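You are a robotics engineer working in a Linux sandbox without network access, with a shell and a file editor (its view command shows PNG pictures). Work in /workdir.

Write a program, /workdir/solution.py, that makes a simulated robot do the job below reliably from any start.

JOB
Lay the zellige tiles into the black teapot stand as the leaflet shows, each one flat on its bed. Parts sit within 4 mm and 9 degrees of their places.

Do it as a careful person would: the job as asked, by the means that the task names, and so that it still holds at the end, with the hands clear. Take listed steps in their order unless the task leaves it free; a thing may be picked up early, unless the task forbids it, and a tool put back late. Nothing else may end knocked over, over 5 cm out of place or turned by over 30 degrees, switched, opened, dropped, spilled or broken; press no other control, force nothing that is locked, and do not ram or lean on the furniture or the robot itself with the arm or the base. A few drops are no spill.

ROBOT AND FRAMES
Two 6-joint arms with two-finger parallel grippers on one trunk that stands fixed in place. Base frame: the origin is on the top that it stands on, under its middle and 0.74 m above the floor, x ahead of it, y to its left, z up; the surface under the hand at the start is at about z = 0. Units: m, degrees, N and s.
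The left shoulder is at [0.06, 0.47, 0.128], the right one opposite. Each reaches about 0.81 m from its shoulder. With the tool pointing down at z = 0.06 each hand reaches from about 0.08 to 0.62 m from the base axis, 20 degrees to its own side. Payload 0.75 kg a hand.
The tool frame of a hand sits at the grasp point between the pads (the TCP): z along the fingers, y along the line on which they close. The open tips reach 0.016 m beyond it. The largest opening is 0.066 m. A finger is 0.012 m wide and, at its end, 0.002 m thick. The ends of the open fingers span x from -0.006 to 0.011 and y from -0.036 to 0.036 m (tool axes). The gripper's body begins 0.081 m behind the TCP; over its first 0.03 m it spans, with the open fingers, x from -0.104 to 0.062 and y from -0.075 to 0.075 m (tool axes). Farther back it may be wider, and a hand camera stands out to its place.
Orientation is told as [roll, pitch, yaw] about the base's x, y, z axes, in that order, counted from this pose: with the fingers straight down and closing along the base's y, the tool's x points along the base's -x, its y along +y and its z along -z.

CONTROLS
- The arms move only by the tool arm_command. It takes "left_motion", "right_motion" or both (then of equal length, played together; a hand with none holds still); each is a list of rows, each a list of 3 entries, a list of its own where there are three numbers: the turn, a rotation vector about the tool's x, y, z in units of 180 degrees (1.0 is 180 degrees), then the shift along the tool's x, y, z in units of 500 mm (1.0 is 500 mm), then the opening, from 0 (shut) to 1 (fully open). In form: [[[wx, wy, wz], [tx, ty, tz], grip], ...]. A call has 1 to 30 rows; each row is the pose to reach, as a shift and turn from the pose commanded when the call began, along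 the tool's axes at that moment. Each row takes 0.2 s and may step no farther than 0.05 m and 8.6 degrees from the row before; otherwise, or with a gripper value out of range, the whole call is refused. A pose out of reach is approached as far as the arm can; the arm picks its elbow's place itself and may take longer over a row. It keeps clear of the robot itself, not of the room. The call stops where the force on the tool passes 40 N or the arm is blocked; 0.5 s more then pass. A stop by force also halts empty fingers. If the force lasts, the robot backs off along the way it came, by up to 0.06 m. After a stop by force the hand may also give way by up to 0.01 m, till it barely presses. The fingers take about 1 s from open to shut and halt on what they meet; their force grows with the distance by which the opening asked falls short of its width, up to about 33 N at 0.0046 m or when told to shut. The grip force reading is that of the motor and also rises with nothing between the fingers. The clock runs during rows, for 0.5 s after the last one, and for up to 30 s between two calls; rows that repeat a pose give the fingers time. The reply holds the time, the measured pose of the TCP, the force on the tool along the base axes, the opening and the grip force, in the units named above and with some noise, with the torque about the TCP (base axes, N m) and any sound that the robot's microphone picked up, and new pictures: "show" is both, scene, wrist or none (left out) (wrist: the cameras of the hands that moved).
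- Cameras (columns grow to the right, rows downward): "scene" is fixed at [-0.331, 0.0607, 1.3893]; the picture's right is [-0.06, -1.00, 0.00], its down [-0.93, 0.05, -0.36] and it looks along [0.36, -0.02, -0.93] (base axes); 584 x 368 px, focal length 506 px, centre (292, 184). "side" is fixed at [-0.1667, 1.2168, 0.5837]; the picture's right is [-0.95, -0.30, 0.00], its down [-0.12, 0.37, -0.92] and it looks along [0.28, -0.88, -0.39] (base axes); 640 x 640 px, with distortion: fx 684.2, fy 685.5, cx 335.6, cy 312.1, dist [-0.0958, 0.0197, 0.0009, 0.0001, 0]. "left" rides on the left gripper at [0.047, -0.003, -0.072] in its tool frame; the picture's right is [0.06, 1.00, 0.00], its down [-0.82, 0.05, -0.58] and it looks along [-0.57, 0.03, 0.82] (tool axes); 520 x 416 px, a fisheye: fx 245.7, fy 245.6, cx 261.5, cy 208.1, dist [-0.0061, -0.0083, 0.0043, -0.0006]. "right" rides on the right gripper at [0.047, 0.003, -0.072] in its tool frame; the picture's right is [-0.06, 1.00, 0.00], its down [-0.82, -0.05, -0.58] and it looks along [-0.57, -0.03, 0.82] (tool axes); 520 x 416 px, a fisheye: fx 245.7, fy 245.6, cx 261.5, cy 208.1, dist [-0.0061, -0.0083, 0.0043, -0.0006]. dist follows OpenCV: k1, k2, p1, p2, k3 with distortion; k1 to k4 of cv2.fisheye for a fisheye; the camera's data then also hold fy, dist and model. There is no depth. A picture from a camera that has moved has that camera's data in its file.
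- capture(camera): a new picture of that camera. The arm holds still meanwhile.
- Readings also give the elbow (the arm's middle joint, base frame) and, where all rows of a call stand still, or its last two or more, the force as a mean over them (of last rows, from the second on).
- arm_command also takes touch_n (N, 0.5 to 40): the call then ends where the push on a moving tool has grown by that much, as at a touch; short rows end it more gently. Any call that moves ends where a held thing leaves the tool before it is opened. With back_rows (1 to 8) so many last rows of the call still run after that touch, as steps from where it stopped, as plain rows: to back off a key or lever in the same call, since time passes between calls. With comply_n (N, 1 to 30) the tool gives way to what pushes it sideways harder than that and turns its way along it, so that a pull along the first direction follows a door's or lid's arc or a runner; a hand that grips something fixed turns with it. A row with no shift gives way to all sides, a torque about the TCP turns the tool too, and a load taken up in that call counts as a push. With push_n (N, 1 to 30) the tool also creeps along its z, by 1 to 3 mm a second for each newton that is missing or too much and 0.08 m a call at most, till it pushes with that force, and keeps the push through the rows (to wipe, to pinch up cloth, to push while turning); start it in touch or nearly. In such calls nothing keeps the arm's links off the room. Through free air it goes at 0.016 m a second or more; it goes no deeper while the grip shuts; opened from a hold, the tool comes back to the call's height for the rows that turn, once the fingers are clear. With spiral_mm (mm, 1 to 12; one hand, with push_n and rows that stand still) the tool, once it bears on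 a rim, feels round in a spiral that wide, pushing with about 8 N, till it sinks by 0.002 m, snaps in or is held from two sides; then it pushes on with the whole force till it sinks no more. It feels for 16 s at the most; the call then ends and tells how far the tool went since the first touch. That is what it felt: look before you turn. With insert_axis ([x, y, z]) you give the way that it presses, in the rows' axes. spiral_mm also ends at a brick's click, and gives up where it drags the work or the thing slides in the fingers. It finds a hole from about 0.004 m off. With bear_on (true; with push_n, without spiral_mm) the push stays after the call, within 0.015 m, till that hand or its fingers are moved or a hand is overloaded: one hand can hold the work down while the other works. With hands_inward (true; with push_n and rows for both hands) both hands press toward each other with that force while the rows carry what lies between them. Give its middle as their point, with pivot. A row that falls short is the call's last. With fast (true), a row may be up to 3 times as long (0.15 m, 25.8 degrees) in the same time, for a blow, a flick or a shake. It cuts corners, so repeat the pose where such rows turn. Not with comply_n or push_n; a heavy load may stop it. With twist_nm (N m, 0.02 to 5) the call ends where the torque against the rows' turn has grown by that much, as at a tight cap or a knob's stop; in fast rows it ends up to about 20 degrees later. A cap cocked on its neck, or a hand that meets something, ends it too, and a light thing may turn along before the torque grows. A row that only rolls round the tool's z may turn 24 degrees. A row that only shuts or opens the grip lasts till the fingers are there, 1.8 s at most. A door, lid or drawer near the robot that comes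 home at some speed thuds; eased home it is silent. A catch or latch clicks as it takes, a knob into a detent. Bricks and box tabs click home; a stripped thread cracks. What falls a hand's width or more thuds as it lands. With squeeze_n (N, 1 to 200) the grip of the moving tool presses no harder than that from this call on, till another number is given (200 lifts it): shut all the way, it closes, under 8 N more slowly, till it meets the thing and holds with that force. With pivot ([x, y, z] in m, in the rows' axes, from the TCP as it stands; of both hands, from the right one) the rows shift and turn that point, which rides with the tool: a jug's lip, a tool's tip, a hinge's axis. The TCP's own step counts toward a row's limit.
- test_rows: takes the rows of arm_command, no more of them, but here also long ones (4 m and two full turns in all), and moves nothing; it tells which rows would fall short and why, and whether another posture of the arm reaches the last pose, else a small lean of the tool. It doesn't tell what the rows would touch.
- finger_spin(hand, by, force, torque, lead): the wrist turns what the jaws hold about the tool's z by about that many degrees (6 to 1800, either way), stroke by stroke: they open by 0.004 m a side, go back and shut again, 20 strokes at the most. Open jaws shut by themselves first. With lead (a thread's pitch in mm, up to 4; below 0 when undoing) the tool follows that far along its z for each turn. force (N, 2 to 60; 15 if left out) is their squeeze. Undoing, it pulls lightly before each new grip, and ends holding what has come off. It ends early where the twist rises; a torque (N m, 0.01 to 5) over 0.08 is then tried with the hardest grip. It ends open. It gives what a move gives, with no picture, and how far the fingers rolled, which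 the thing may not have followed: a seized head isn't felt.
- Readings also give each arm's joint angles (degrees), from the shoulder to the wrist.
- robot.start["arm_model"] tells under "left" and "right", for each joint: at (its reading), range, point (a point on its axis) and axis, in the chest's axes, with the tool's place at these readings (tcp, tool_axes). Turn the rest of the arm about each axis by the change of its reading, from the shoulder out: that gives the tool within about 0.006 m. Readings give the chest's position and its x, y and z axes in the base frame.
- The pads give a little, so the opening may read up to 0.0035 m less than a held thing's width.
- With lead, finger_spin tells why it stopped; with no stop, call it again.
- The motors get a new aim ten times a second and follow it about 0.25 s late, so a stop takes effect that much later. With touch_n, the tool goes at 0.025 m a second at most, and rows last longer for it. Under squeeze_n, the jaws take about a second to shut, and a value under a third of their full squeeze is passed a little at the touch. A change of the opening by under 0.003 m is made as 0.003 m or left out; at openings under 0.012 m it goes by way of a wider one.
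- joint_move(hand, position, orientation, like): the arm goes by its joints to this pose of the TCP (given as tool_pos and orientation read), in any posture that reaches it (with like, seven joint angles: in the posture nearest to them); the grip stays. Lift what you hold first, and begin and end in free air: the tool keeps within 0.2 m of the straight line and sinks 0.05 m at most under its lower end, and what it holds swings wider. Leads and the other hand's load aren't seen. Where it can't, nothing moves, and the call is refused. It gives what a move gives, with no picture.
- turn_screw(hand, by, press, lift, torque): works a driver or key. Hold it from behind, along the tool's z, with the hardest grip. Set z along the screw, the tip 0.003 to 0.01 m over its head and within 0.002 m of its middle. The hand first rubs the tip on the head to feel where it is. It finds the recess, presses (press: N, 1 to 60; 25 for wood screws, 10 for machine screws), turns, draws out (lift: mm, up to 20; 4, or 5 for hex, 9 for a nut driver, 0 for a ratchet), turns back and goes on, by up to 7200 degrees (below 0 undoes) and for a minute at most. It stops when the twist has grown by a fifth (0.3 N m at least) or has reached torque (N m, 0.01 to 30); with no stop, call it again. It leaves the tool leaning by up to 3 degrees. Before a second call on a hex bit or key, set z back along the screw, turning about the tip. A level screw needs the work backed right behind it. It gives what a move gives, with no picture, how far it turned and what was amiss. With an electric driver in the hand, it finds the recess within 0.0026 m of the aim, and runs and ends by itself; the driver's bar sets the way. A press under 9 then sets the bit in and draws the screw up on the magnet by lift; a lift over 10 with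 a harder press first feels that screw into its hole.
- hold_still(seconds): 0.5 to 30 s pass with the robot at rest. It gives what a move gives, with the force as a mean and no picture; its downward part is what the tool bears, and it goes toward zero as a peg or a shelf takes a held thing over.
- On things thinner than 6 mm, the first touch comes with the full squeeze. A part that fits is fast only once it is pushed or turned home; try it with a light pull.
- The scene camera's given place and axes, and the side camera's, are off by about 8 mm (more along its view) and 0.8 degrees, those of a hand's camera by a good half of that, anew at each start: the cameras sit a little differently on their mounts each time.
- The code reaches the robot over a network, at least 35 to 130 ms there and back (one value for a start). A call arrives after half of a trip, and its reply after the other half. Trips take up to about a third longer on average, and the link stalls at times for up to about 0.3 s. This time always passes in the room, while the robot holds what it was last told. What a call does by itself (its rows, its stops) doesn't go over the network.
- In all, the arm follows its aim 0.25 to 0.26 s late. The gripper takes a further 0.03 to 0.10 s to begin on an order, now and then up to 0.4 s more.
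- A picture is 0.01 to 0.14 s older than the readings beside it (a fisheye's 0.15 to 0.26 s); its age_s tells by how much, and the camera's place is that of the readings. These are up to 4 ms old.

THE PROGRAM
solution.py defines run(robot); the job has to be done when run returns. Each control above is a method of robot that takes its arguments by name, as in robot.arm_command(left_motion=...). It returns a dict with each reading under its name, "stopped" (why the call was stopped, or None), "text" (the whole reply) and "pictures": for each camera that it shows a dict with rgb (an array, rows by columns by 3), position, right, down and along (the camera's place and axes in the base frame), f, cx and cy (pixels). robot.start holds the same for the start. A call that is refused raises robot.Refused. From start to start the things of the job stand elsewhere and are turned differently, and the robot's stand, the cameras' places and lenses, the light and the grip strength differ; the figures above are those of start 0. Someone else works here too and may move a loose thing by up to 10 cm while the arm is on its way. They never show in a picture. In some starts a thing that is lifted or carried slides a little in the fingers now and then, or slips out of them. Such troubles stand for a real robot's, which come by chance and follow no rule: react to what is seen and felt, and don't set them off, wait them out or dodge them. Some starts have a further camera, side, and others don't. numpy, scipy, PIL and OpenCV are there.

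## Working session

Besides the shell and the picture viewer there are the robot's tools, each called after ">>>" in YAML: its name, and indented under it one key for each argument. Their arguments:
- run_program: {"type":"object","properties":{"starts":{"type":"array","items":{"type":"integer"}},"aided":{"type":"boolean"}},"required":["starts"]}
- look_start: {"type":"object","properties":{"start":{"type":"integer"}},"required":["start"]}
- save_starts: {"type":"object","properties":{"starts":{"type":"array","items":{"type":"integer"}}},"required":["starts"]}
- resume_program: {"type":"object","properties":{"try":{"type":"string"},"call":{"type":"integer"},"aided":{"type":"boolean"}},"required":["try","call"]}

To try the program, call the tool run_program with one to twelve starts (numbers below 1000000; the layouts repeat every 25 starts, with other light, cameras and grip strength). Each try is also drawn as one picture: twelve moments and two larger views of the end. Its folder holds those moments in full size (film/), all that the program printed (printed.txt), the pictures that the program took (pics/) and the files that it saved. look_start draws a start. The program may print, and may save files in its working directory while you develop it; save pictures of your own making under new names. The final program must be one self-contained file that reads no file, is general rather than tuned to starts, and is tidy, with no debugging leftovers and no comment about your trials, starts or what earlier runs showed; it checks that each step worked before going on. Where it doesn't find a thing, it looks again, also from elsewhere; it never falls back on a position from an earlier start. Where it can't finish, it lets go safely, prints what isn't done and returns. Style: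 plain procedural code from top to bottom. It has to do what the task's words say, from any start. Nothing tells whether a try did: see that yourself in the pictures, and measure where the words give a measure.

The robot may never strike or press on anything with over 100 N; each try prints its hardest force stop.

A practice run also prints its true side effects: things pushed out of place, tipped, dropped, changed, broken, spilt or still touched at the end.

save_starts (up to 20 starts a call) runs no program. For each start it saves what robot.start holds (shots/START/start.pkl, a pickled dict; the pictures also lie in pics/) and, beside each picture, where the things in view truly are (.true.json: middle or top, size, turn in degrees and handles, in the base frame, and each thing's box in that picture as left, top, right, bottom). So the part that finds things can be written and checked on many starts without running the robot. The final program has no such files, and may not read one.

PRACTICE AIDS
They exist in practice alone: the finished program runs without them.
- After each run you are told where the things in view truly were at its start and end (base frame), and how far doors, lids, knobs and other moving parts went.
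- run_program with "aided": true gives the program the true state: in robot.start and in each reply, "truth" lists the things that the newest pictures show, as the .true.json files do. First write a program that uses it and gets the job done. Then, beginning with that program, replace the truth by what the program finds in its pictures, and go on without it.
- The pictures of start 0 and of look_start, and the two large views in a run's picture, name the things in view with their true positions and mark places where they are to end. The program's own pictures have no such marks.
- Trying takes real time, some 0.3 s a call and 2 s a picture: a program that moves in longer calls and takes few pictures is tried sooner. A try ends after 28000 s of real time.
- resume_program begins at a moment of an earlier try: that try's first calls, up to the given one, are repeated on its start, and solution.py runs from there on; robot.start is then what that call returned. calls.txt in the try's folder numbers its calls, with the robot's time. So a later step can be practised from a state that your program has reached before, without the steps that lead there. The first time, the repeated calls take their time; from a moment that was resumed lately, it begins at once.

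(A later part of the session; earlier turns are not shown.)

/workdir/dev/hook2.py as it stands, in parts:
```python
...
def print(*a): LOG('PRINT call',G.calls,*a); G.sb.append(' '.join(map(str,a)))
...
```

View /workdir/dev/v2.png

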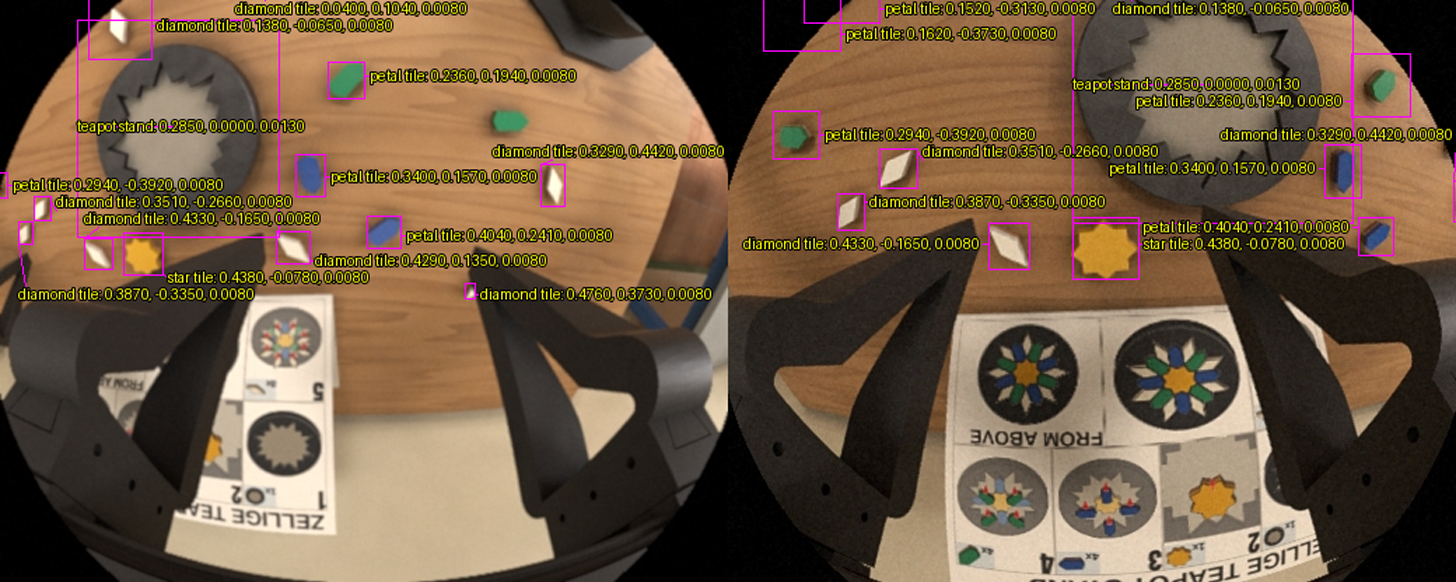

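>>> run_program:
  starts: [20,21,22,23,24,201,205,210,214,216,218,233]

```text
start 20: the program ran to its end; ended at 1032 s after 672 calls; force stops 0; side effects: none; picture: runs/034_start20/film.png
truly, at the start (base frame, m): teapot stand middle [0.226, -0.092, 0.013], turned -89.0 degrees; star tile middle [0.34, -0.257, 0.008], turned 158.0 degrees; petal tile middle [0.291, 0.229, 0.008], turned -112.0 degrees; diamond tile middle [0.241, 0.117, 0.008], turned -92.0 degrees; diamond tile middle [0.136, 0.364, 0.008], turned -20.0 degrees; petal tile middle [0.313, 0.093, 0.008], turned -100.0 degrees; diamond tile middle [0.46, -0.278, 0.008], turned -81.0 degrees; diamond tile middle [0.29, -0.416, 0.008], turned -108.0 degrees; diamond tile middle [0.411, 0.385, 0.008], turned -45.0 degrees; petal tile middle [0.401, -0.447, 0.008], turned -39.0 degrees; diamond tile middle [0.15, 0.05, 0.008], turned -150.0 degrees; petal tile middle [0.199, 0.222, 0.008], turned -148.0 degrees; diamond tile middle [0.397, -0.126, 0.008], turned -32.0 degrees; diamond tile middle [0.286, -0.358, 0.008], turned 8.0 degrees; petal tile middle [0.124, -0.353, 0.008], turned 60.0 degrees; petal tile middle [0.33, -0.491, 0.008], turned 152.0 degrees
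truly, at the end (base frame, m): teapot stand middle [0.226, -0.092, 0.013], turned -89.0 degrees; star tile middle [0.226, -0.092, 0.025], turned 180.0 degrees; petal tile middle [0.246, -0.137, 0.025], turned -66.0 degrees; diamond tile middle [0.168, -0.093, 0.025], turned 0.0 degrees; diamond tile middle [0.268, -0.132, 0.025], turned -45.0 degrees; petal tile middle [0.182, -0.076, 0.025], turned 159.0 degrees; diamond tile middle [0.184, -0.05, 0.025], turned -43.0 degrees; diamond tile middle [0.227, -0.152, 0.025], turned -89.0 degrees; diamond tile middle [0.225, -0.033, 0.025], turned -88.0 degrees; petal tile middle [0.244, -0.046, 0.025], turned 68.0 degrees; diamond tile middle [0.268, -0.049, 0.025], turned -134.0 degrees; petal tile middle [0.207, -0.049, 0.025], turned 114.0 degrees; diamond tile middle [0.187, -0.134, 0.025], turned 47.0 degrees; diamond tile middle [0.286, -0.09, 0.025], turned 1.0 degrees; petal tile middle [0.271, -0.109, 0.025], turned -22.0 degrees; petal tile middle [0.182, -0.111, 0.025], turned -156.0 degrees
All tiles are laid and seated.

start 21: the program ran to its end; ended at 1029 s after 726 calls; force stops 0; side effects: none; picture: runs/034_start21/film.png
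truly, at the start (base frame, m): teapot stand middle [0.285, 0.05, 0.013], turned -90.0 degrees; star tile middle [0.106, -0.157, 0.008], turned 156.0 degrees; petal tile middle [0.07, 0.32, 0.008], turned -120.0 degrees; diamond tile middle [0.076, 0.084, 0.008], turned 115.0 degrees; diamond tile middle [0.447, 0.159, 0.008], turned -60.0 degrees; petal tile middle [0.29, 0.361, 0.008], turned -4.0 degrees; diamond tile middle [0.49, -0.261, 0.008], turned -23.0 degrees; diamond tile middle [0.41, -0.165, 0.008], turned -44.0 degrees; diamond tile middle [0.228, 0.278, 0.008], turned -160.0 degrees; petal tile middle [0.168, -0.256, 0.008], turned 110.0 degrees; diamond tile middle [0.485, 0.223, 0.008], turned -153.0 degrees; petal tile middle [0.328, 0.185, 0.008], turned -178.0 degrees; diamond tile middle [0.315, -0.37, 0.008], turned 72.0 degrees; diamond tile middle [0.483, 0.085, 0.008], turned -16.0 degrees; petal tile middle [0.317, -0.218, 0.008], turned 0.0 degrees; petal tile middle [0.103, -0.033, 0.008], turned -9.0 degrees
truly, at the end (base frame, m): teapot stand middle [0.285, 0.05, 0.013], turned -90.0 degrees; star tile middle [0.285, 0.05, 0.025], turned -133.0 degrees; petal tile middle [0.328, 0.068, 0.025], turned 23.0 degrees; diamond tile middle [0.327, 0.007, 0.025], turned 136.0 degrees; diamond tile middle [0.285, 0.108, 0.025], turned -90.0 degrees; petal tile middle [0.241, 0.068, 0.025], turned 158.0 degrees; diamond tile middle [0.227, 0.049, 0.025], turned 1.0 degrees; diamond tile middle [0.244, 0.008, 0.025], turned 44.0 degrees; diamond tile middle [0.242, 0.093, 0.025], turned 135.0 degrees; petal tile middle [0.268, 0.007, 0.025], turned -113.0 degrees; diamond tile middle [0.327, 0.091, 0.025], turned 45.0 degrees; petal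 tile middle [0.267, 0.094, 0.025], turned 112.0 degrees; diamond tile middle [0.284, -0.011, 0.025], turned 90.0 degrees; diamond tile middle [0.343, 0.049, 0.025], turned 179.0 degrees; petal tile middle [0.329, 0.032, 0.025], turned -22.0 degrees; petal tile middle [0.303, 0.007, 0.025], turned -67.0 degrees
Setback: the blue tile is not where it was.
Setback: the green tile does not seem to be seated.
All tiles are laid and seated.

start 22: the program ran to its end; ended at 854 s after 603 calls; force stops 0; side effects: none; picture: runs/034_start22/film.png
truly, at the start (base frame, m): teapot stand middle [0.285, 0.0, 0.013], turned -90.0 degrees; star tile middle [0.209, -0.222, 0.008], turned -149.0 degrees; petal tile middle [0.166, 0.327, 0.008], turned 31.0 degrees; diamond tile middle [0.458, -0.009, 0.008], turned -122.0 degrees; diamond tile middle [0.383, 0.233, 0.008], turned 29.0 degrees; petal tile middle [0.355, 0.15, 0.008], turned 44.0 degrees; diamond tile middle [0.113, -0.276, 0.008], turned 165.0 degrees; diamond tile middle [0.261, 0.173, 0.008], turned -11.0 degrees; diamond tile middle [0.182, 0.218, 0.008], turned 136.0 degrees; petal tile middle [0.294, -0.275, 0.008], turned -92.0 degrees; diamond tile middle [0.28, 0.499, 0.008], turned -43.0 degrees; petal tile middle [0.281, 0.352, 0.008], turned -139.0 degrees; diamond tile middle [0.34, -0.181, 0.008], turned 135.0 degrees; diamond tile middle [0.393, -0.328, 0.008], turned -149.0 degrees; petal tile middle [0.113, 0.11, 0.008], turned -163.0 degrees; petal tile middle [0.466, -0.274, 0.008], turned 45.0 degrees
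truly, at the end (base frame, m): teapot stand middle [0.285, 0.0, 0.013], turned -90.0 degrees; star tile middle [0.284, 0.001, 0.025], turned -136.0 degrees; petal tile middle [0.303, -0.044, 0.025], turned -68.0 degrees; diamond tile middle [0.327, 0.04, 0.025], turned -136.0 degrees; diamond tile middle [0.226, 0.001, 0.025], turned 0.0 degrees; petal tile middle [0.304, 0.043, 0.025], turned 67.0 degrees; diamond tile middle [0.326, -0.042, 0.025], turned 135.0 degrees; diamond tile middle [0.243, 0.042, 0.025], turned -43.0 degrees; diamond tile middle [0.345, 0.0, 0.025], turned -180.0 degrees; petal tile middle [0.266, -0.043, 0.025], turned -113.0 degrees; diamond tile middle [0.284, 0.058, 0.025], turned -90.0 degrees; petal tile middle [0.267, 0.043, 0.025], turned 112.0 degrees; diamond tile middle [0.284, -0.058, 0.025], turned 88.0 degrees; diamond tile middle [0.243, -0.042, 0.025], turned -135.0 degrees; petal tile middle [0.329, -0.018, 0.025], turned -23.0 degrees; petal tile middle [0.329, 0.018, 0.025], turned 22.0 degrees
Setback: the white tile is not where it was.
All tiles are laid and seated.

start 23: the program ran to its end; ended at 898 s after 608 calls; force stops 0; side effects: none; picture: runs/034_start23/film.png
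truly, at the start (base frame, m): teapot stand middle [0.253, -0.011, 0.013], turned 49.0 degrees; star tile middle [0.183, -0.328, 0.008], turned -174.0 degrees; petal tile middle [0.058, 0.308, 0.008], turned -92.0 degrees; diamond tile middle [0.409, 0.288, 0.008], turned 124.0 degrees; diamond tile middle [0.107, 0.234, 0.008], turned -100.0 degrees; petal tile middle [0.269, 0.204, 0.008], turned 4.0 degrees; diamond tile middle [0.362, -0.456, 0.008], turned -139.0 degrees; diamond tile middle [0.35, -0.33, 0.008], turned -33.0 degrees; diamond tile middle [0.322, 0.37, 0.008], turned 132.0 degrees; petal tile middle [0.217, -0.464, 0.008], turned -77.0 degrees; diamond tile middle [0.234, 0.443, 0.008], turned -166.0 degrees; petal tile middle [0.334, 0.454, 0.008], turned 81.0 degrees; diamond tile middle [0.302, -0.531, 0.008], turned -10.0 degrees; diamond tile middle [0.189, -0.232, 0.008], turned -172.0 degrees; petal tile middle [0.015, -0.214, 0.008], turned -110.0 degrees; petal tile middle [0.444, -0.367, 0.008], turned -43.0 degrees
truly, at the end (base frame, m): teapot stand middle [0.253, -0.011, 0.013], turned 49.0 degrees; star tile middle [0.253, -0.009, 0.025], turned -176.0 degrees; petal tile middle [0.274, -0.052, 0.025], turned -63.0 degrees; diamond tile middle [0.292, 0.033, 0.025], turned 49.0 degrees; diamond tile middle [0.21, 0.028, 0.025], turned -41.0 degrees; petal tile middle [0.298, -0.025, 0.025], turned -18.0 degrees; diamond tile middle [0.257, -0.07, 0.025], turned -86.0 degrees; diamond tile middle [0.195, -0.016, 0.025], turned 6.0 degrees; diamond tile middle [0.216, -0.055, 0.025], turned 51.0 degrees; petal tile middle [0.208, 0.004, 0.025], turned 162.0 degrees; diamond tile middle [0.248, 0.047, 0.025], turned 95.0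 degrees; petal tile middle [0.232, 0.032, 0.025], turned 117.0 degrees; diamond tile middle [0.312, -0.006, 0.025], turned 5.0 degrees; diamond tile middle [0.298, -0.048, 0.025], turned 139.0 degrees; petal tile middle [0.239, -0.054, 0.025], turned -107.0 degrees; petal tile middle [0.21, -0.032, 0.025], turned -152.0 degrees
All tiles are laid and seated.

start 24: the program ran to its end; ended at 905 s after 637 calls; force stops 0; side effects: none; picture: runs/034_start24/film.png
truly, at the start (base frame, m): teapot stand middle [0.276, -0.095, 0.013], turned -90.0 degrees; star tile middle [0.057, -0.245, 0.008], turned 44.0 degrees; petal tile middle [0.307, 0.049, 0.008], turned 14.0 degrees; diamond tile middle [0.211, 0.126, 0.008], turned -91.0 degrees; diamond tile middle [0.155, 0.203, 0.008], turned -112.0 degrees; petal tile middle [0.327, 0.137, 0.008], turned -124.0 degrees; diamond tile middle [0.097, -0.33, 0.008], turned 138.0 degrees; diamond tile middle [0.33, -0.409, 0.008], turned 133.0 degrees; diamond tile middle [0.165, 0.38, 0.008], turned -18.0 degrees; petal tile middle [0.37, -0.294, 0.008], turned -59.0 degrees; diamond tile middle [0.308, 0.223, 0.008], turned -170.0 degrees; petal tile middle [0.424, 0.245, 0.008], turned 83.0 degrees; diamond tile middle [0.432, -0.162, 0.008], turned 34.0 degrees; diamond tile middle [0.449, -0.418, 0.008], turned 151.0 degrees; petal tile middle [0.121, -0.006, 0.008], turned 110.0 degrees; petal tile middle [0.189, -0.601, 0.008], turned -161.0 degrees
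truly, at the end (base frame, m): teapot stand middle [0.276, -0.095, 0.013], turned -90.0 degrees; star tile middle [0.275, -0.097, 0.025], turned -2.0 degrees; petal tile middle [0.293, -0.14, 0.025], turned -67.0 degrees; diamond tile middle [0.217, -0.094, 0.025], turned 1.0 degrees; diamond tile middle [0.276, -0.036, 0.025], turned -89.0 degrees; petal tile middle [0.32, -0.113, 0.025], turned -23.0 degrees; diamond tile middle [0.276, -0.154, 0.025], turned 90.0 degrees; diamond tile middle [0.318, -0.053, 0.025], turned -134.0 degrees; diamond tile middle [0.319, -0.136, 0.025], turned -46.0 degrees; petal tile middle [0.258, -0.14, 0.025], turned -113.0 degrees; diamond tile middle [0.235, -0.053, 0.025], turned 134.0 degrees; petal tile middle [0.257, -0.051, 0.025], turned 111.0 degrees; diamond tile middle [0.334, -0.095, 0.025], turned -179.0 degrees; diamond tile middle [0.235, -0.136, 0.025], turned -134.0 degrees; petal tile middle [0.294, -0.052, 0.025], turned 68.0 degrees; petal tile middle [0.321, -0.077, 0.025], turned 22.0 degrees
Setback: the white tile is not where it was.
All tiles are laid and seated.

start 201: the program ran to its end; ended at 957 s after 677 calls; force stops 0; side effects: none; picture: runs/034_start201/film.png
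truly, at the start (base frame, m): teapot stand middle [0.29, -0.035, 0.013], turned -86.0 degrees; star tile middle [0.108, -0.058, 0.008], turned 139.0 degrees; petal tile middle [0.2, 0.226, 0.008], turned -172.0 degrees; diamond tile middle [0.384, 0.498, 0.008], turned -40.0 degrees; diamond tile middle [0.237, 0.445, 0.008], turned 57.0 degrees; petal tile middle [0.404, 0.144, 0.008], turned 86.0 degrees; diamond tile middle [0.421, -0.266, 0.008], turned 13.0 degrees; diamond tile middle [0.312, -0.335, 0.008], turned -171.0 degrees; diamond tile middle [0.333, 0.144, 0.008], turned 5.0 degrees; petal tile middle [0.225, -0.282, 0.008], turned 123.0 degrees; diamond tile middle [0.217, 0.159, 0.008], turned -11.0 degrees; petal tile middle [0.35, 0.277, 0.008], turned 117.0 degrees; diamond tile middle [0.14, -0.277, 0.008], turned 19.0 degrees; diamond tile middle [0.339, -0.27, 0.008], turned -37.0 degrees; petal tile middle [0.435, -0.343, 0.008], turned -32.0 degrees; petal tile middle [0.452, -0.472, 0.008], turned 176.0 degrees
truly, at the end (base frame, m): teapot stand middle [0.29, -0.035, 0.013], turned -86.0 degrees; star tile middle [0.29, -0.035, 0.025], turned 94.0 degrees; petal tile middle [0.269, 0.009, 0.025], turned 116.0 degrees; diamond tile middle [0.335, -0.075, 0.025], turned -40.0 degrees; diamond tile middle [0.247, 0.004, 0.025], turned -40.0 degrees; petal tile middle [0.244, -0.02, 0.025], turned 161.0 degrees; diamond tile middle [0.348, -0.033, 0.025], turned 3.0 degrees; diamond tile middle [0.252, -0.08, 0.025], turned -133.0 degrees; diamond tile middle [0.231, -0.038, 0.025], turned 5.0 degrees; petal tile middle [0.335, -0.051, 0.025], turned -18.0 degrees; diamond tile middle [0.287, 0.024, 0.025], turned -85.0 degrees;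 petal tile middle [0.311, -0.079, 0.025], turned -64.0 degrees; diamond tile middle [0.295, -0.094, 0.025], turned 94.0 degrees; diamond tile middle [0.329, 0.008, 0.025], turned 50.0 degrees; petal tile middle [0.306, 0.01, 0.025], turned 72.0 degrees; petal tile middle [0.248, -0.056, 0.025], turned -154.0 degrees
Setback: the green tile is not where it was.
All tiles are laid and seated.

start 205: the program ran to its end; ended at 966 s after 677 calls; force stops 0; side effects: none; picture: runs/034_start205/film.png
truly, at the start (base frame, m): teapot stand middle [0.257, 0.133, 0.013], turned -86.0 degrees; star tile middle [0.047, -0.268, 0.008], turned 65.0 degrees; petal tile middle [0.358, 0.598, 0.008], turned 150.0 degrees; diamond tile middle [0.403, -0.022, 0.008], turned 164.0 degrees; diamond tile middle [0.414, 0.196, 0.008], turned 89.0 degrees; petal tile middle [0.061, 0.132, 0.008], turned 64.0 degrees; diamond tile middle [0.369, -0.178, 0.008], turned 62.0 degrees; diamond tile middle [0.432, -0.279, 0.008], turned -172.0 degrees; diamond tile middle [0.162, 0.287, 0.008], turned -23.0 degrees; petal tile middle [0.176, -0.304, 0.008], turned 150.0 degrees; diamond tile middle [0.416, 0.117, 0.008], turned 2.0 degrees; petal tile middle [0.486, 0.519, 0.008], turned -44.0 degrees; diamond tile middle [0.445, -0.152, 0.008], turned -16.0 degrees; diamond tile middle [0.243, -0.163, 0.008], turned -130.0 degrees; petal tile middle [0.175, -0.048, 0.008], turned -87.0 degrees; petal tile middle [0.287, -0.082, 0.008], turned -85.0 degrees
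truly, at the end (base frame, m): teapot stand middle [0.257, 0.133, 0.013], turned -86.0 degrees; star tile middle [0.255, 0.133, 0.025], turned -41.0 degrees; petal tile middle [0.236, 0.176, 0.025], turned 116.0 degrees; diamond tile middle [0.315, 0.137, 0.025], turned -177.0 degrees; diamond tile middle [0.261, 0.073, 0.025], turned 94.0 degrees; petal tile middle [0.273, 0.177, 0.025], turned 72.0 degrees; diamond tile middle [0.253, 0.189, 0.025], turned 94.0 degrees; diamond tile middle [0.22, 0.09, 0.025], turned -131.0 degrees; diamond tile middle [0.212, 0.172, 0.025], turned -42.0 degrees; petal tile middle [0.242, 0.09, 0.025], turned -108.0 degrees; diamond tile middle [0.3, 0.095, 0.025], turned -42.0 degrees; petal tile middle [0.277, 0.09, 0.025], turned -64.0 degrees; diamond tile middle [0.197, 0.128, 0.025], turned -176.0 degrees; diamond tile middle [0.296, 0.178, 0.025], turned -131.0 degrees; petal tile middle [0.299, 0.119, 0.025], turned -18.0 degrees; petal tile middle [0.299, 0.155, 0.025], turned 27.0 degrees
Setback: the star tile is not where it was.
All tiles are laid and seated.

start 210: the program ran to its end; ended at 1200 s after 814 calls; force stops 0; side effects: none; picture: runs/034_start210/film.png
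truly, at the start (base frame, m): teapot stand middle [0.221, 0.127, 0.013], turned 112.0 degrees; star tile middle [0.183, -0.076, 0.008], turned -90.0 degrees; petal tile middle [0.306, 0.325, 0.008], turned -10.0 degrees; diamond tile middle [0.169, 0.557, 0.008], turned -177.0 degrees; diamond tile middle [0.091, 0.334, 0.008], turned -175.0 degrees; petal tile middle [0.328, 0.458, 0.008], turned 56.0 degrees; diamond tile middle [0.247, -0.182, 0.008], turned 30.0 degrees; diamond tile middle [0.321, -0.086, 0.008], turned -90.0 degrees; diamond tile middle [0.492, 0.484, 0.008], turned 80.0 degrees; petal tile middle [0.275, -0.263, 0.008], turned -27.0 degrees; diamond tile middle [0.191, 0.419, 0.008], turned -175.0 degrees; petal tile middle [0.265, 0.641, 0.008], turned 77.0 degrees; diamond tile middle [0.331, -0.206, 0.008], turned 169.0 degrees; diamond tile middle [0.184, -0.337, 0.008], turned -97.0 degrees; petal tile middle [0.397, 0.003, 0.008], turned -180.0 degrees; petal tile middle [0.11, -0.189, 0.008], turned -37.0 degrees
truly, at the end (base frame, m): teapot stand middle [0.221, 0.127, 0.013], turned 112.0 degrees; star tile middle [0.222, 0.126, 0.025], turned -113.0 degrees; petal tile middle [0.253, 0.094, 0.025], turned -45.0 degrees; diamond tile middle [0.198, 0.18, 0.025], turned 112.0 degrees; diamond tile middle [0.275, 0.148, 0.025], turned -157.0 degrees; petal tile middle [0.269, 0.125, 0.025], turned -1.0 degrees; diamond tile middle [0.169, 0.105, 0.025], turned 21.0 degrees; diamond tile middle [0.244, 0.074, 0.025], turned 112.0 degrees; diamond tile middle [0.275, 0.103, 0.025], turned -21.0 degrees; petal tile middle [0.174, 0.128, 0.025], turned 180.0 degrees; diamond tile middle [0.166, 0.15, 0.025], turned 156.0 degrees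; petal tile middle [0.188, 0.094, 0.025], turned -136.0 degrees; diamond tile middle [0.199, 0.074, 0.025], turned -114.0 degrees; diamond tile middle [0.245, 0.181, 0.025], turned 68.0 degrees; petal tile middle [0.222, 0.175, 0.025], turned 92.0 degrees; petal tile middle [0.189, 0.159, 0.025], turned 135.0 degrees
Setback: the left arm has no clear way.
Setback: the left arm has no clear way.
Setback: the left arm has no clear way.
Setback: the left arm has no clear way.
All tiles are laid and seated.

start 214: the program ran to its end; ended at 910 s after 630 calls; force stops 0; side effects: none; picture: runs/034_start214/film.png
truly, at the start (base frame, m): teapot stand middle [0.228, -0.001, 0.013], turned -168.0 degrees; star tile middle [0.033, -0.322, 0.008], turned -24.0 degrees; petal tile middle [0.323, 0.193, 0.008], turned 138.0 degrees; diamond tile middle [0.333, 0.373, 0.008], turned -94.0 degrees; diamond tile middle [0.396, -0.02, 0.008], turned -91.0 degrees; petal tile middle [0.475, 0.414, 0.008], turned -44.0 degrees; diamond tile middle [0.208, -0.178, 0.008], turned 102.0 degrees; diamond tile middle [0.364, -0.199, 0.008], turned -86.0 degrees; diamond tile middle [0.194, 0.299, 0.008], turned 128.0 degrees; petal tile middle [0.15, -0.216, 0.008], turned 177.0 degrees; diamond tile middle [0.207, 0.188, 0.008], turned 19.0 degrees; petal tile middle [0.255, 0.614, 0.008], turned -37.0 degrees; diamond tile middle [0.052, 0.085, 0.008], turned -57.0 degrees; diamond tile middle [-0.035, -0.106, 0.008], turned 9.0 degrees; petal tile middle [0.284, -0.357, 0.008], turned -59.0 degrees; petal tile middle [0.243, -0.259, 0.008], turned 70.0 degrees
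truly, at the end (base frame, m): teapot stand middle [0.228, -0.001, 0.013], turned -168.0 degrees; star tile middle [0.227, 0.0, 0.025], turned -76.0 degrees; petal tile middle [0.2, 0.039, 0.025], turned 125.0 degrees; diamond tile middle [0.215, 0.056, 0.025], turned -78.0 degrees; diamond tile middle [0.285, 0.012, 0.025], turned -167.0 degrees; petal tile middle [0.219, -0.048, 0.025], turned -100.0 degrees; diamond tile middle [0.197, -0.05, 0.025], turned 57.0 degrees; diamond tile middle [0.24, -0.06, 0.025], turned -77.0 degrees; diamond tile middle [0.178, 0.031, 0.025], turned 147.0 degrees; petal tile middle [0.181, 0.008, 0.025], turned 170.0 degrees; diamond tile middle [0.278, -0.032, 0.025], turned -32.0 degrees; petal tile middle [0.254, -0.04, 0.025], turned -52.0 degrees; diamond tile middle [0.26, 0.048, 0.025], turned -123.0 degrees; diamond tile middle [0.171, -0.012, 0.025], turned -167.0 degrees; petal tile middle [0.236, 0.046, 0.025], turned 80.0 degrees; petal tile middle [0.267, 0.027, 0.025], turned 35.0 degrees
Setback: the blue tile is not where it was.
All tiles are laid and seated.

start 216: the program ran to its end; ended at 1015 s after 714 calls; force stops 0; side effects: none; picture: runs/034_start216/film.png
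truly, at the start (base frame, m): teapot stand middle [0.272, -0.129, 0.013], turned -84.0 degrees; star tile middle [0.464, -0.245, 0.008], turned -64.0 degrees; petal tile middle [0.129, 0.074, 0.008], turned 93.0 degrees; diamond tile middle [0.078, 0.115, 0.008], turned -108.0 degrees; diamond tile middle [0.362, 0.041, 0.008], turned -180.0 degrees; petal tile middle [0.144, 0.35, 0.008], turned 0.0 degrees; diamond tile middle [0.32, -0.525, 0.008], turned 84.0 degrees; diamond tile middle [0.055, -0.104, 0.008], turned 100.0 degrees; diamond tile middle [0.197, 0.063, 0.008], turned 170.0 degrees; petal tile middle [0.217, -0.597, 0.008], turned 131.0 degrees; diamond tile middle [0.316, 0.189, 0.008], turned -80.0 degrees; petal tile middle [0.313, 0.285, 0.008], turned 125.0 degrees; diamond tile middle [0.468, 0.005, 0.008], turned 158.0 degrees; diamond tile middle [0.427, -0.478, 0.008], turned 92.0 degrees; petal tile middle [0.273, -0.442, 0.008], turned -33.0 degrees; petal tile middle [0.469, -0.352, 0.008], turned -12.0 degrees
truly, at the end (base frame, m): teapot stand middle [0.211, -0.081, 0.013], turned -85.0 degrees; star tile middle [0.212, -0.08, 0.025], turned -40.0 degrees; petal tile middle [0.233, -0.122, 0.025], turned -62.0 degrees; diamond tile middle [0.153, -0.084, 0.025], turned -175.0 degrees; diamond tile middle [0.271, -0.075, 0.025], turned -175.0 degrees; petal tile middle [0.166, -0.066, 0.025], turned 163.0 degrees; diamond tile middle [0.175, -0.125, 0.025], turned -129.0 degrees; diamond tile middle [0.207, -0.023, 0.025], turned 94.0 degrees; diamond tile middle [0.249, -0.036, 0.025], turned -131.0 degrees; petal tile middle [0.198, -0.125, 0.025], turned -107.0 degrees; diamond tile middle [0.167, -0.043, 0.025], turned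 -39.0 degrees; petal tile middle [0.189, -0.039, 0.025], turned 118.0 degrees; diamond tile middle [0.256, -0.118, 0.025], turned 140.0 degrees; diamond tile middle [0.218, -0.137, 0.025], turned 95.0 degrees; petal tile middle [0.256, -0.095, 0.025], turned -18.0 degrees; petal tile middle [0.254, -0.058, 0.025], turned 28.0 degrees
Setback: the teapot stand could not be located.
Setback: the left arm has no clear way.
Setback: the left arm has no clear way.
All tiles are laid and seated.

start 218: the program ran to its end; ended at 1030 s after 728 calls; force stops 0; side effects: none; picture: runs/034_start218/film.png
truly, at the start (base frame, m): teapot stand middle [0.268, 0.041, 0.013], turned 89.0 degrees; star tile middle [0.553, -0.219, 0.008], turned 76.0 degrees; petal tile middle [0.117, 0.348, 0.008], turned 144.0 degrees; diamond tile middle [0.515, 0.481, 0.008], turned 158.0 degrees; diamond tile middle [0.373, 0.425, 0.008], turned 40.0 degrees; petal tile middle [0.386, 0.252, 0.008], turned 28.0 degrees; diamond tile middle [0.466, -0.24, 0.008], turned 151.0 degrees; diamond tile middle [0.432, 0.022, 0.008], turned -151.0 degrees; diamond tile middle [0.28, 0.321, 0.008], turned -127.0 degrees; petal tile middle [0.237, -0.212, 0.008], turned -137.0 degrees; diamond tile middle [0.233, 0.462, 0.008], turned 106.0 degrees; petal tile middle [0.218, 0.279, 0.008], turned -6.0 degrees; diamond tile middle [0.436, -0.455, 0.008], turned 96.0 degrees; diamond tile middle [0.267, -0.362, 0.008], turned 106.0 degrees; petal tile middle [0.365, -0.177, 0.008], turned 134.0 degrees; petal tile middle [0.301, -0.183, 0.008], turned 39.0 degrees
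truly, at the end (base frame, m): teapot stand middle [0.268, 0.041, 0.013], turned 89.0 degrees; star tile middle [0.266, 0.043, 0.025], turned 136.0 degrees; petal tile middle [0.25, 0.087, 0.025], turned 112.0 degrees; diamond tile middle [0.268, 0.1, 0.025], turned 90.0 degrees; diamond tile middle [0.228, 0.083, 0.025], turned -46.0 degrees; petal tile middle [0.309, 0.025, 0.025], turned -23.0 degrees; diamond tile middle [0.21, 0.04, 0.025], turned -180.0 degrees; diamond tile middle [0.326, 0.041, 0.025], turned 179.0 degrees; diamond tile middle [0.309, 0.001, 0.025], turned 134.0 degrees; petal tile middle [0.249, -0.001, 0.025], turned -112.0 degrees; diamond tile middle [0.31, 0.082, 0.025], turned 44.0 degrees; petal tile middle [0.313, 0.059, 0.025], turned 22.0 degrees; diamond tile middle [0.227, 0.0, 0.025], turned -135.0 degrees; diamond tile middle [0.266, -0.018, 0.025], turned 90.0 degrees; petal tile middle [0.286, 0.085, 0.025], turned 66.0 degrees; petal tile middle [0.223, 0.023, 0.025], turned -158.0 degrees
Setback: the blue tile is not where it was.
All tiles are laid and seated.

start 233: the program ran to its end; ended at 1007 s after 708 calls; force stops 0; side effects: none; picture: runs/034_start233/film.png
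truly, at the start (base frame, m): teapot stand middle [0.285, -0.1, 0.013], turned -90.0 degrees; star tile middle [0.232, -0.443, 0.008], turned 175.0 degrees; petal tile middle [0.062, 0.247, 0.008], turned 136.0 degrees; diamond tile middle [0.34, 0.104, 0.008], turned 173.0 degrees; diamond tile middle [0.262, -0.278, 0.008], turned 58.0 degrees; petal tile middle [0.225, 0.084, 0.008], turned 174.0 degrees; diamond tile middle [0.195, -0.332, 0.008], turned -97.0 degrees; diamond tile middle [0.476, -0.484, 0.008], turned -172.0 degrees; diamond tile middle [0.475, 0.162, 0.008], turned -101.0 degrees; petal tile middle [0.191, -0.565, 0.008], turned -114.0 degrees; diamond tile middle [0.284, 0.165, 0.008], turned -76.0 degrees; petal tile middle [0.189, 0.149, 0.008], turned -168.0 degrees; diamond tile middle [0.245, -0.349, 0.008], turned 98.0 degrees; diamond tile middle [0.041, -0.321, 0.008], turned -82.0 degrees; petal tile middle [0.442, -0.268, 0.008], turned -152.0 degrees; petal tile middle [0.435, -0.326, 0.008], turned -172.0 degrees
truly, at the end (base frame, m): teapot stand middle [0.285, -0.1, 0.013], turned -90.0 degrees; star tile middle [0.285, -0.1, 0.025], turned -89.0 degrees; petal tile middle [0.303, -0.143, 0.025], turned -68.0 degrees; diamond tile middle [0.226, -0.101, 0.025], turned 0.0 degrees; diamond tile middle [0.285, -0.041, 0.025], turned 90.0 degrees; petal tile middle [0.302, -0.057, 0.025], turned 68.0 degrees; diamond tile middle [0.285, -0.158, 0.025], turned -90.0 degrees; diamond tile middle [0.243, -0.141, 0.025], turned -136.0 degrees; diamond tile middle [0.326, -0.142, 0.025], turned -45.0 degrees; petal tile middle [0.33, -0.118, 0.025], turned -22.0 degrees; diamond tile middle [0.243, -0.058, 0.025], turned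 -45.0 degrees; petal tile middle [0.267, -0.058, 0.025], turned 112.0 degrees; diamond tile middle [0.326, -0.059, 0.025], turned 45.0 degrees; diamond tile middle [0.344, -0.101, 0.025], turned 180.0 degrees; petal tile middle [0.266, -0.144, 0.025], turned -112.0 degrees; petal tile middle [0.326, -0.081, 0.025], turned 23.0 degrees
Setback: the blue tile is not where it was.
Setback: the right arm has no clear way.
Setback: the right arm has no clear way.
Setback: the right arm did not get there: out of reach.
All tiles are laid and seated.
```

```bash
cd /workdir; ls runs/034_start23 runs/034_start23/film; ls runs/034_start23/pics | wc -l; ls runs/034_start23/pics | sed -n '1,40p' | tr '\n' ' '; head -c 600 runs/034_start23/printed.txt; grep -rl "truly" runs/034_start23 | head
```

```text
runs/034_start23:
calls.txt
film
film.png
pics
printed.txt
solution.py

runs/034_start23/film:
00_0s.png
01_32s.png
02_72s.png
03_93s.png
04_145s.png
05_206s.png
06_297s.png
07_416s.png
08_574s.png
09_671s.png
10_784s.png
11_898s.png
268
000_left.json 000_left.png 000_right.json 000_right.png 000_scene.json 000_scene.png 000_side.json 000_side.png 003_left.json 003_left.png 007_right.json 007_right.png 010_scene.json 010_scene.png 014_left.json 014_left.png 017_left.json 017_left.png 021_left.json 021_left.png 026_left.json 026_left.png 030_left.json 030_left.png 034_left.json 034_left.png 040_right.json 040_right.png 044_right.json 044_right.png 048_right.json 048_right.png 052_right.json 052_right.png 056_right.json 056_right.png 060_right.json 060_right.png 064_right.json 064_right.png All tiles are laid and seated.
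runs/034_start23/solution.py
```

```bash
cd /workdir; cat > dev/chk.py <<'EOF'
import numpy as np,sys
# one line a start: number, stand x y yaw, then kind x y yaw for each tile (mm, degrees); all true end heights were 25 mm
for line in open(sys.argv[1]):
    p=line.split()
    if not p: continue
    sx,sy,syaw=map(float,p[1:4]); worst=(0,0); used=set()
    for i in range(4,len(p),4):
        k=p[i]; x,y,yaw=map(float,p[i+1:i+4])
        slots={'s':[(0,0)],'p':[(47.3,22.5+45*j) for j in range(8)],'d':[(58.5,45*j) for j in range(8)]}[k]
        e,sl=min((np.hypot(x-sx-r*np.cos(np.radians(a+syaw)),y-sy-r*np.sin(np.radians(a+syaw))),(r,a)) for r,a in slots)
        per={'s':45,'p':360,'d':180}[k]; t=abs((yaw-syaw-sl[1]+per/2)%per-per/2)
        used.add(sl); worst=(max(worst[0],e),max(worst[1],t))
    print(p[0],len(used),'slots; worst %.1f mm %.1f deg'%worst)
EOF
cat > dev/r34.txt <<'EOF'
20 226 -92 -89 s 226 -92 180 p 246 -137 -66 d 168 -93 0 d 268 -132 -45 p 182 -76 159 d 184 -50 -43 d 227 -152 -89 d 225 -33 -88 p 244 -46 68 d 268 -49 -134 p 207 -49 114 d 187 -134 47 d 286 -90 1 p 271 -109 -22 p 182 -111 -156
21 285 50 -90 s 285 50 -133 p 328 68 23 d 327 7 136 d 285 108 -90 p 241 68 158 d 227 49 1 d 244 8 44 d 242 93 135 p 268 7 -113 d 327 91 45 p 267 94 112 d 284 -11 90 d 343 49 179 p 329 32 -22 p 303 7 -67
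22 285 0 -90 s 284 1 -136 p 303 -44 -68 d 327 40 -136 d 226 1 0 p 304 43 67 d 326 -42 135 d 243 42 -43 d 345 0 -180 p 266 -43 -113 d 284 58 -90 p 267 43 112 d 284 -58 88 d 243 -42 -135 p 329 -18 -23 p 329 18 22
23 253 -11 49 s 253 -9 -176 p 274 -52 -63 d 292 33 49 d 210 28 -41 p 298 -25 -18 d 257 -70 -86 d 195 -16 6 d 216 -55 51 p 208 4 162 d 248 47 95 p 232 32 117 d 312 -6 5 d 298 -48 139 p 239 -54 -107 p 210 -32 -152
24 276 -95 -90 s 275 -97 -2 p 293 -140 -67 d 217 -94 1 d 276 -36 -89 p 320 -113 -23 d 276 -154 90 d 318 -53 -134 d 319 -136 -46 p 258 -140 -113 d 235 -53 134 p 257 -51 111 d 334 -95 -179 d 235 -136 -134 p 294 -52 68 p 321 -77 22
201 290 -35 -86 s 290 -35 94 p 269 9 116 d 335 -75 -40 d 247 4 -40 p 244 -20 161 d 348 -33 3 d 252 -80 -133 d 231 -38 5 p 335 -51 -18 d 287 24 -85 p 311 -79 -64 d 295 -94 94 d 329 8 50 p 306 10 72 p 248 -56 -154
205 257 133 -86 s 255 133 -41 p 236 176 116 d 315 137 -177 d 261 73 94 p 273 177 72 d 253 189 94 d 220 90 -131 d 212 172 -42 p 242 90 -108 d 300 95 -42 p 277 90 -64 d 197 128 -176 d 296 178 -131 p 299 119 -18 p 299 155 27
210 221 127 112 s 222 126 -113 p 253 94 -45 d 198 180 112 d 275 148 -157 p 269 125 -1 d 169 105 21 d 244 74 112 d 275 103 -21 p 174 128 180 d 166 150 156 p 188 94 -136 d 199 74 -114 d 245 181 68 p 222 175 92 p 189 159 135
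214 228 -1 -168 s 227 0 -76 p 200 39 125 d 215 56 -78 d 285 12 -167 p 219 -48 -100 d 197 -50 57 d 240 -60 -77 d 178 31 147 p 181 8 170 d 278 -32 -32 p 254 -40 -52 d 260 48 -123 d 171 -12 -167 p 236 46 80 p 267 27 35
216 211 -81 -85 s 212 -80 -40 p 233 -122 -62 d 153 -84 -175 d 271 -75 -175 p 166 -66 163 d 175 -125 -129 d 207 -23 94 d 249 -36 -131 p 198 -125 -107 d 167 -43 -39 p 189 -39 118 d 256 -118 140 d 218 -137 95 p 256 -95 -18 p 254 -58 28
218 268 41 89 s 266 43 136 p 250 87 112 d 268 100 90 d 228 83 -46 p 309 25 -23 d 210 40 -180 d 326 41 179 d 309 1 134 p 249 -1 -112 d 310 82 44 p 313 59 22 d 227 0 -135 d 266 -18 90 p 286 85 66 p 223 23 -158
233 285 -100 -90 s 285 -100 -89 p 303 -143 -68 d 226 -101 0 d 285 -41 90 p 302 -57 68 d 285 -158 -90 d 243 -141 -136 d 326 -142 -45 p 330 -118 -22 d 243 -58 -45 p 267 -58 112 d 326 -59 45 d 344 -101 180 p 266 -144 -112 p 326 -81 23
EOF
python dev/chk.py dev/r34.txt
python - <<'EOF'
import cv2,numpy as np,glob,os
d='/workdir/runs/034_start23/pics/'
a=[cv2.imread(d+n) for n in ('017_left.png','030_left.png','056_right.png')]
cv2.imwrite('/workdir/dev/v2.png',np.hstack([(255*(x/255.)**0.6).astype(np.uint8) for x in a]))
# last look at the finished mosaic of each final try
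ims=[]
for s in (20,21,22,23,24,201,205,210,214,216,218,233):
    f=sorted(glob.glob(f'/workdir/runs/034_start{s}/pics/*t.png'))[-1]
    im=cv2.imread(f)[20:260,140:380]; im=cv2.resize(im,None,fx=1.4,fy=1.4,interpolation=cv2.INTER_CUBIC)
    ims.append(cv2.putText(im,str(s),(4,22),0,.7,(255,255,255),2))
cv2.imwrite('/workdir/dev/v.png',np.vstack([np.hstack(ims[i:i+4]) for i in (0,4,8)]))
EOF
```

```text
20 15 slots; worst 2.1 mm 1.0 deg
21 15 slots; worst 2.7 mm 2.0 deg
22 15 slots; worst 1.5 mm 2.0 deg
23 15 slots; worst 2.1 mm 2.0 deg
24 15 slots; worst 2.2 mm 2.0 deg
201 15 slots; worst 2.1 mm 2.0 deg
205 15 slots; worst 3.0 mm 1.0 deg
210 15 slots; worst 2.2 mm 2.5 deg
214 15 slots; worst 1.8 mm 3.5 deg
216 15 slots; worst 3.0 mm 1.0 deg
218 15 slots; worst 3.7 mm 2.0 deg
233 15 slots; worst 2.8 mm 1.0 deg
```

View /workdir/dev/v2.png

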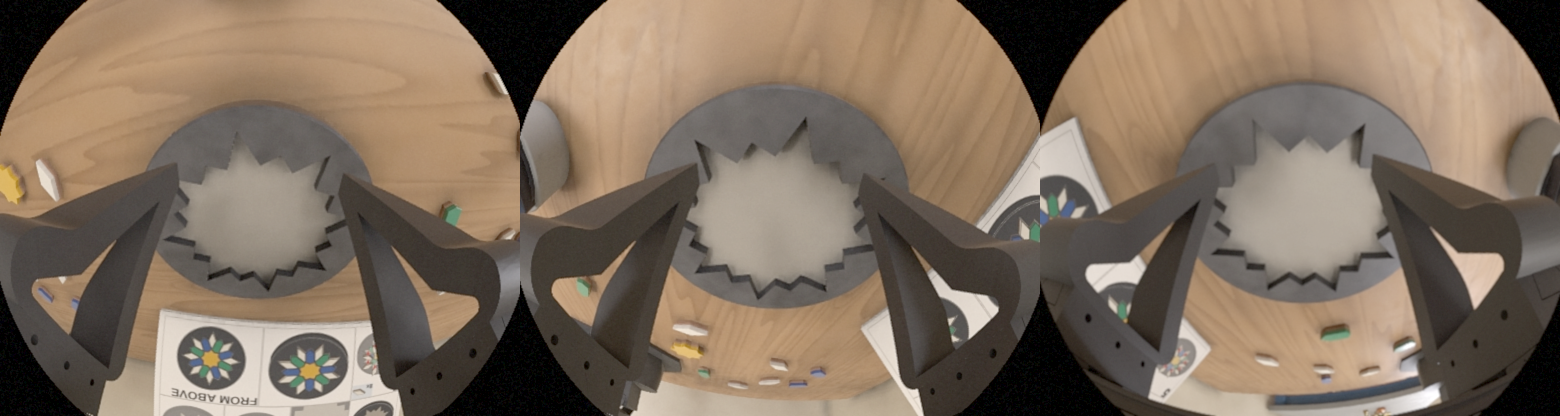

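View /workdir/dev/v.png

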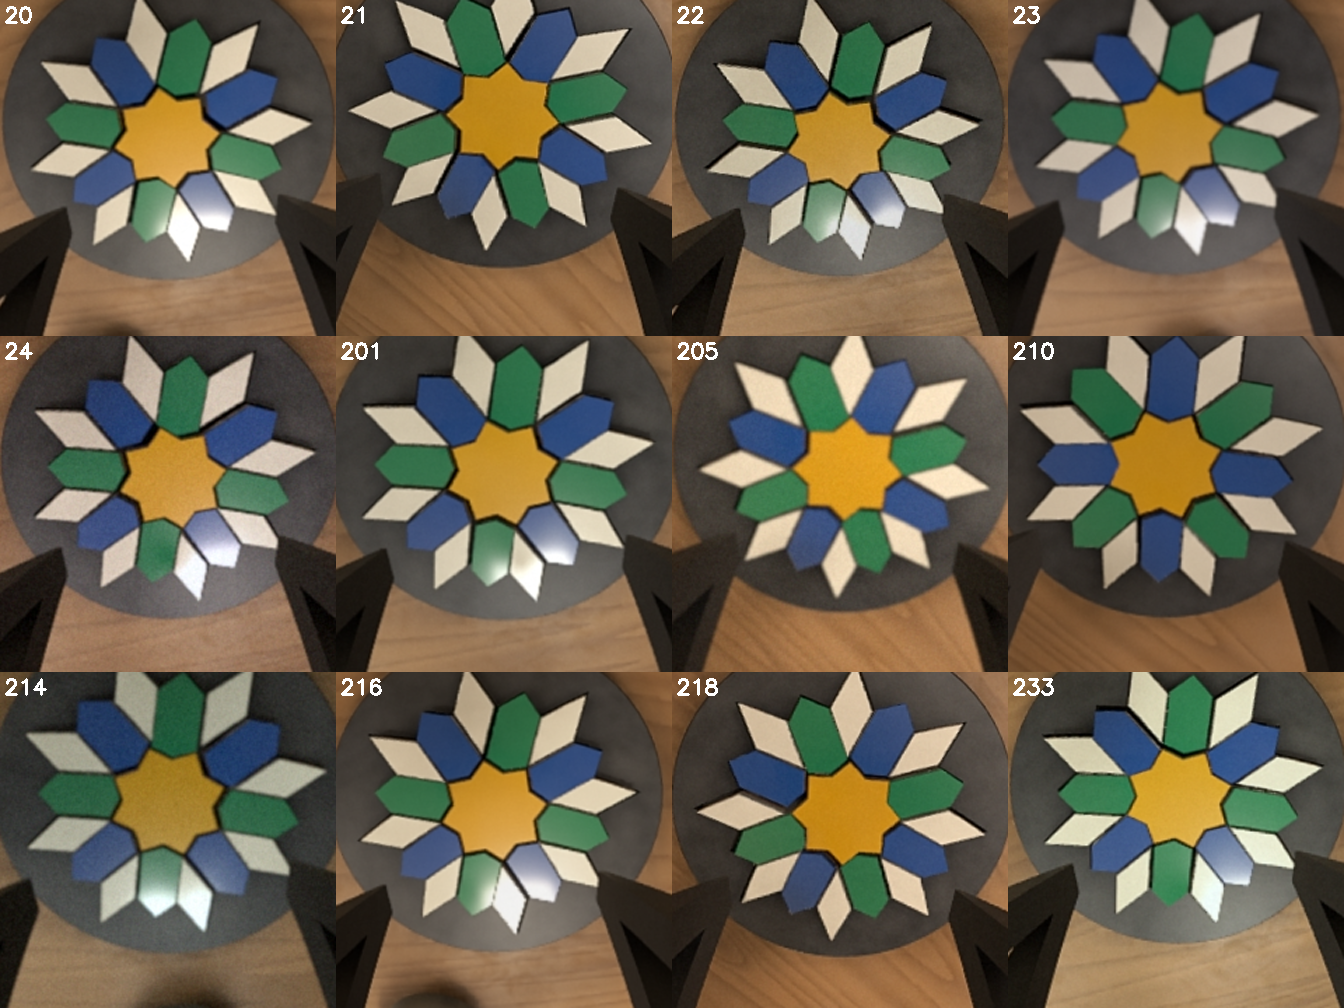

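```bash
cd /workdir; cat > dev/push.py <<'EOF'
import glob,re,sys,numpy as np
SH={'left':np.array([60,470]),'right':np.array([60,-470])}
rows=[]
for d in sorted(sum((glob.glob('/workdir/runs/'+p) for p in sys.argv[1:]),[])):
    L=open(d+'/log.txt').read().split('\n'); first={}; last={}; blk=[]; order=[]
    for i,l in enumerate(L):
        if l.startswith('PLAN'): blk=[]
        blk.append(l)
        m=re.match(r' SEATED (\d) (\w+) (\w+) (\d+) \[(.*?)\]',l)
        if m:
            e=np.array(m.group(5).split(),float); key=(m.group(3),int(m.group(4)))
            if m.group(1)=='1':
                pm=[re.match(r'  pic \d+ call \d+ t=\d+ (\w+) tips \[(.*?)\]',x) for x in blk]; pm=[x for x in pm if x][-1]
                tips=np.array(pm.group(2).split(),float)
                k=[j for j,x in enumerate(blk) if x.startswith(' take')]
                st=[x for x in blk[k[-1]:] if 'settle' in x] if k else []
                first[key]=dict(e=e,arm=pm.group(1),reach=np.linalg.norm(tips[:2]-SH[pm.group(1)]),n=[int(x.split()[4]) for x in st],line=i)
            elif m.group(1)=='3' and key not in last: last[key]=e
    for k,f in first.items():
        if k in last: rows.append((d[14:],k,f,last[k]))
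for kind in ('star','blue','green','white'):
    R=[r for r in rows if r[1][0]==kind]
    a=np.array([r[2]['e'][:2] for r in R]); b=np.array([r[3][:2] for r in R]); n=np.hypot(*b.T)
    print(kind,len(R),'laid mean',a.mean(0).round(2),'sd',a.std(0).round(2),'final mean',b.mean(0).round(2),'sd',b.std(0).round(2),'>2.0',(n>2).sum(),'>2.5',(n>2.5).sum(),'>3',(n>3).sum())
for lo,hi in ((0,380),(380,440),(440,480),(480,520),(520,560),(560,700)):
    for kinds in (('blue','green'),('white',)):
        R=[r for r in rows if lo<=r[2]['reach']<hi and r[1][0] in kinds]
        if R: n=np.array([np.hypot(*r[2]['e'][:2]) for r in R]); print(lo,hi,kinds[0],len(R),'rms %.2f max %.1f'%(np.sqrt((n**2).mean()),n.max()),'retries',sum(len(r[2]['n'])>(5 if kinds[0]=='white' else 6) for r in R),'nudges %.1f'%np.mean([sum(r[2]['n']) for r in R]))
for r in rows:
    if np.hypot(*r[3][:2])>2.3: print(r[0],r[1],r[2]['arm'],round(r[2]['reach']),r[2]['n'],r[2]['e'][:2],'->',r[3][:2],r[2]['line'])
EOF
python dev/push.py '029_*' '032_*' '033_*'
```

```text
star 35 laid mean [-0.01 -0.16] sd [0.57 0.75] final mean [-0.08  0.06] sd [0.42 0.65] >2.0 1 >2.5 0 >3 0
blue 140 laid mean [-0.37  0.07] sd [0.79 0.71] final mean [-0.2   0.06] sd [0.89 0.66] >2.0 6 >2.5 3 >3 2
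green 140 laid mean [ 0.08 -0.04] sd [0.8  0.73] final mean [-0.2  -0.01] sd [0.79 0.71] >2.0 7 >2.5 2 >3 2
white 280 laid mean [ 0.14 -0.01] sd [0.9  0.67] final mean [ 0.19 -0.01] sd [0.86 0.6 ] >2.0 7 >2.5 2 >3 2
0 380 blue 17 rms 0.93 max 1.6 retries 0 nudges 8.9
0 380 white 23 rms 1.00 max 1.7 retries 0 nudges 7.0
380 440 blue 54 rms 1.18 max 3.2 retries 0 nudges 8.6
380 440 white 44 rms 1.13 max 2.5 retries 0 nudges 7.5
440 480 blue 49 rms 1.01 max 2.3 retries 0 nudges 9.5
440 480 white 72 rms 1.08 max 2.4 retries 1 nudges 8.4
480 520 blue 78 rms 1.13 max 2.2 retries 0 nudges 10.0
480 520 white 79 rms 1.13 max 2.1 retries 0 nudges 8.7
520 560 blue 47 rms 1.08 max 2.2 retries 0 nudges 12.3
520 560 white 41 rms 1.29 max 3.1 retries 1 nudges 10.3
560 700 blue 35 rms 1.18 max 2.8 retries 0 nudges 13.0
560 700 white 21 rms 1.05 max 1.9 retries 0 nudges 9.7
029_start109 ('green', 68) left 416 [1, 3, 2, 0, 1, 2] [1.  0.1] -> [-0.9  3. ] 278
029_start109 ('white', 180) left 411 [2, 1, 1, 3, 3] [2.5 0.5] -> [3.  0.1] 470
032_start114 ('green', 337) left 524 [1, 1, 2, 4, 1, 1] [-0.7 -0.7] -> [-3.2  1.1] 235
032_start118 ('white', 315) left 531 [3, 2, 2, 1, 3, 0, 2, 3] [-2.9  1. ] -> [-3.1  0.1] 353
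032_start119 ('blue', 22) right 547 [4, 2, 3, 2, 3, 1] [0.1 0.3] -> [-0.8 -3.1] 100
032_start129 ('blue', 202) right 578 [2, 1, 2, 2, 3, 3] [-0.2  0.6] -> [-2.3  2.3] 130
032_start132 ('white', 225) right 488 [1, 1, 3, 1, 1] [-2.1 -0.3] -> [-2.3 -0.6] 339
033_start138 ('blue', 22) left 533 [1, 1, 1, 0, 3, 1] [-0.5  1.2] -> [-1.2  2.6] 102
```

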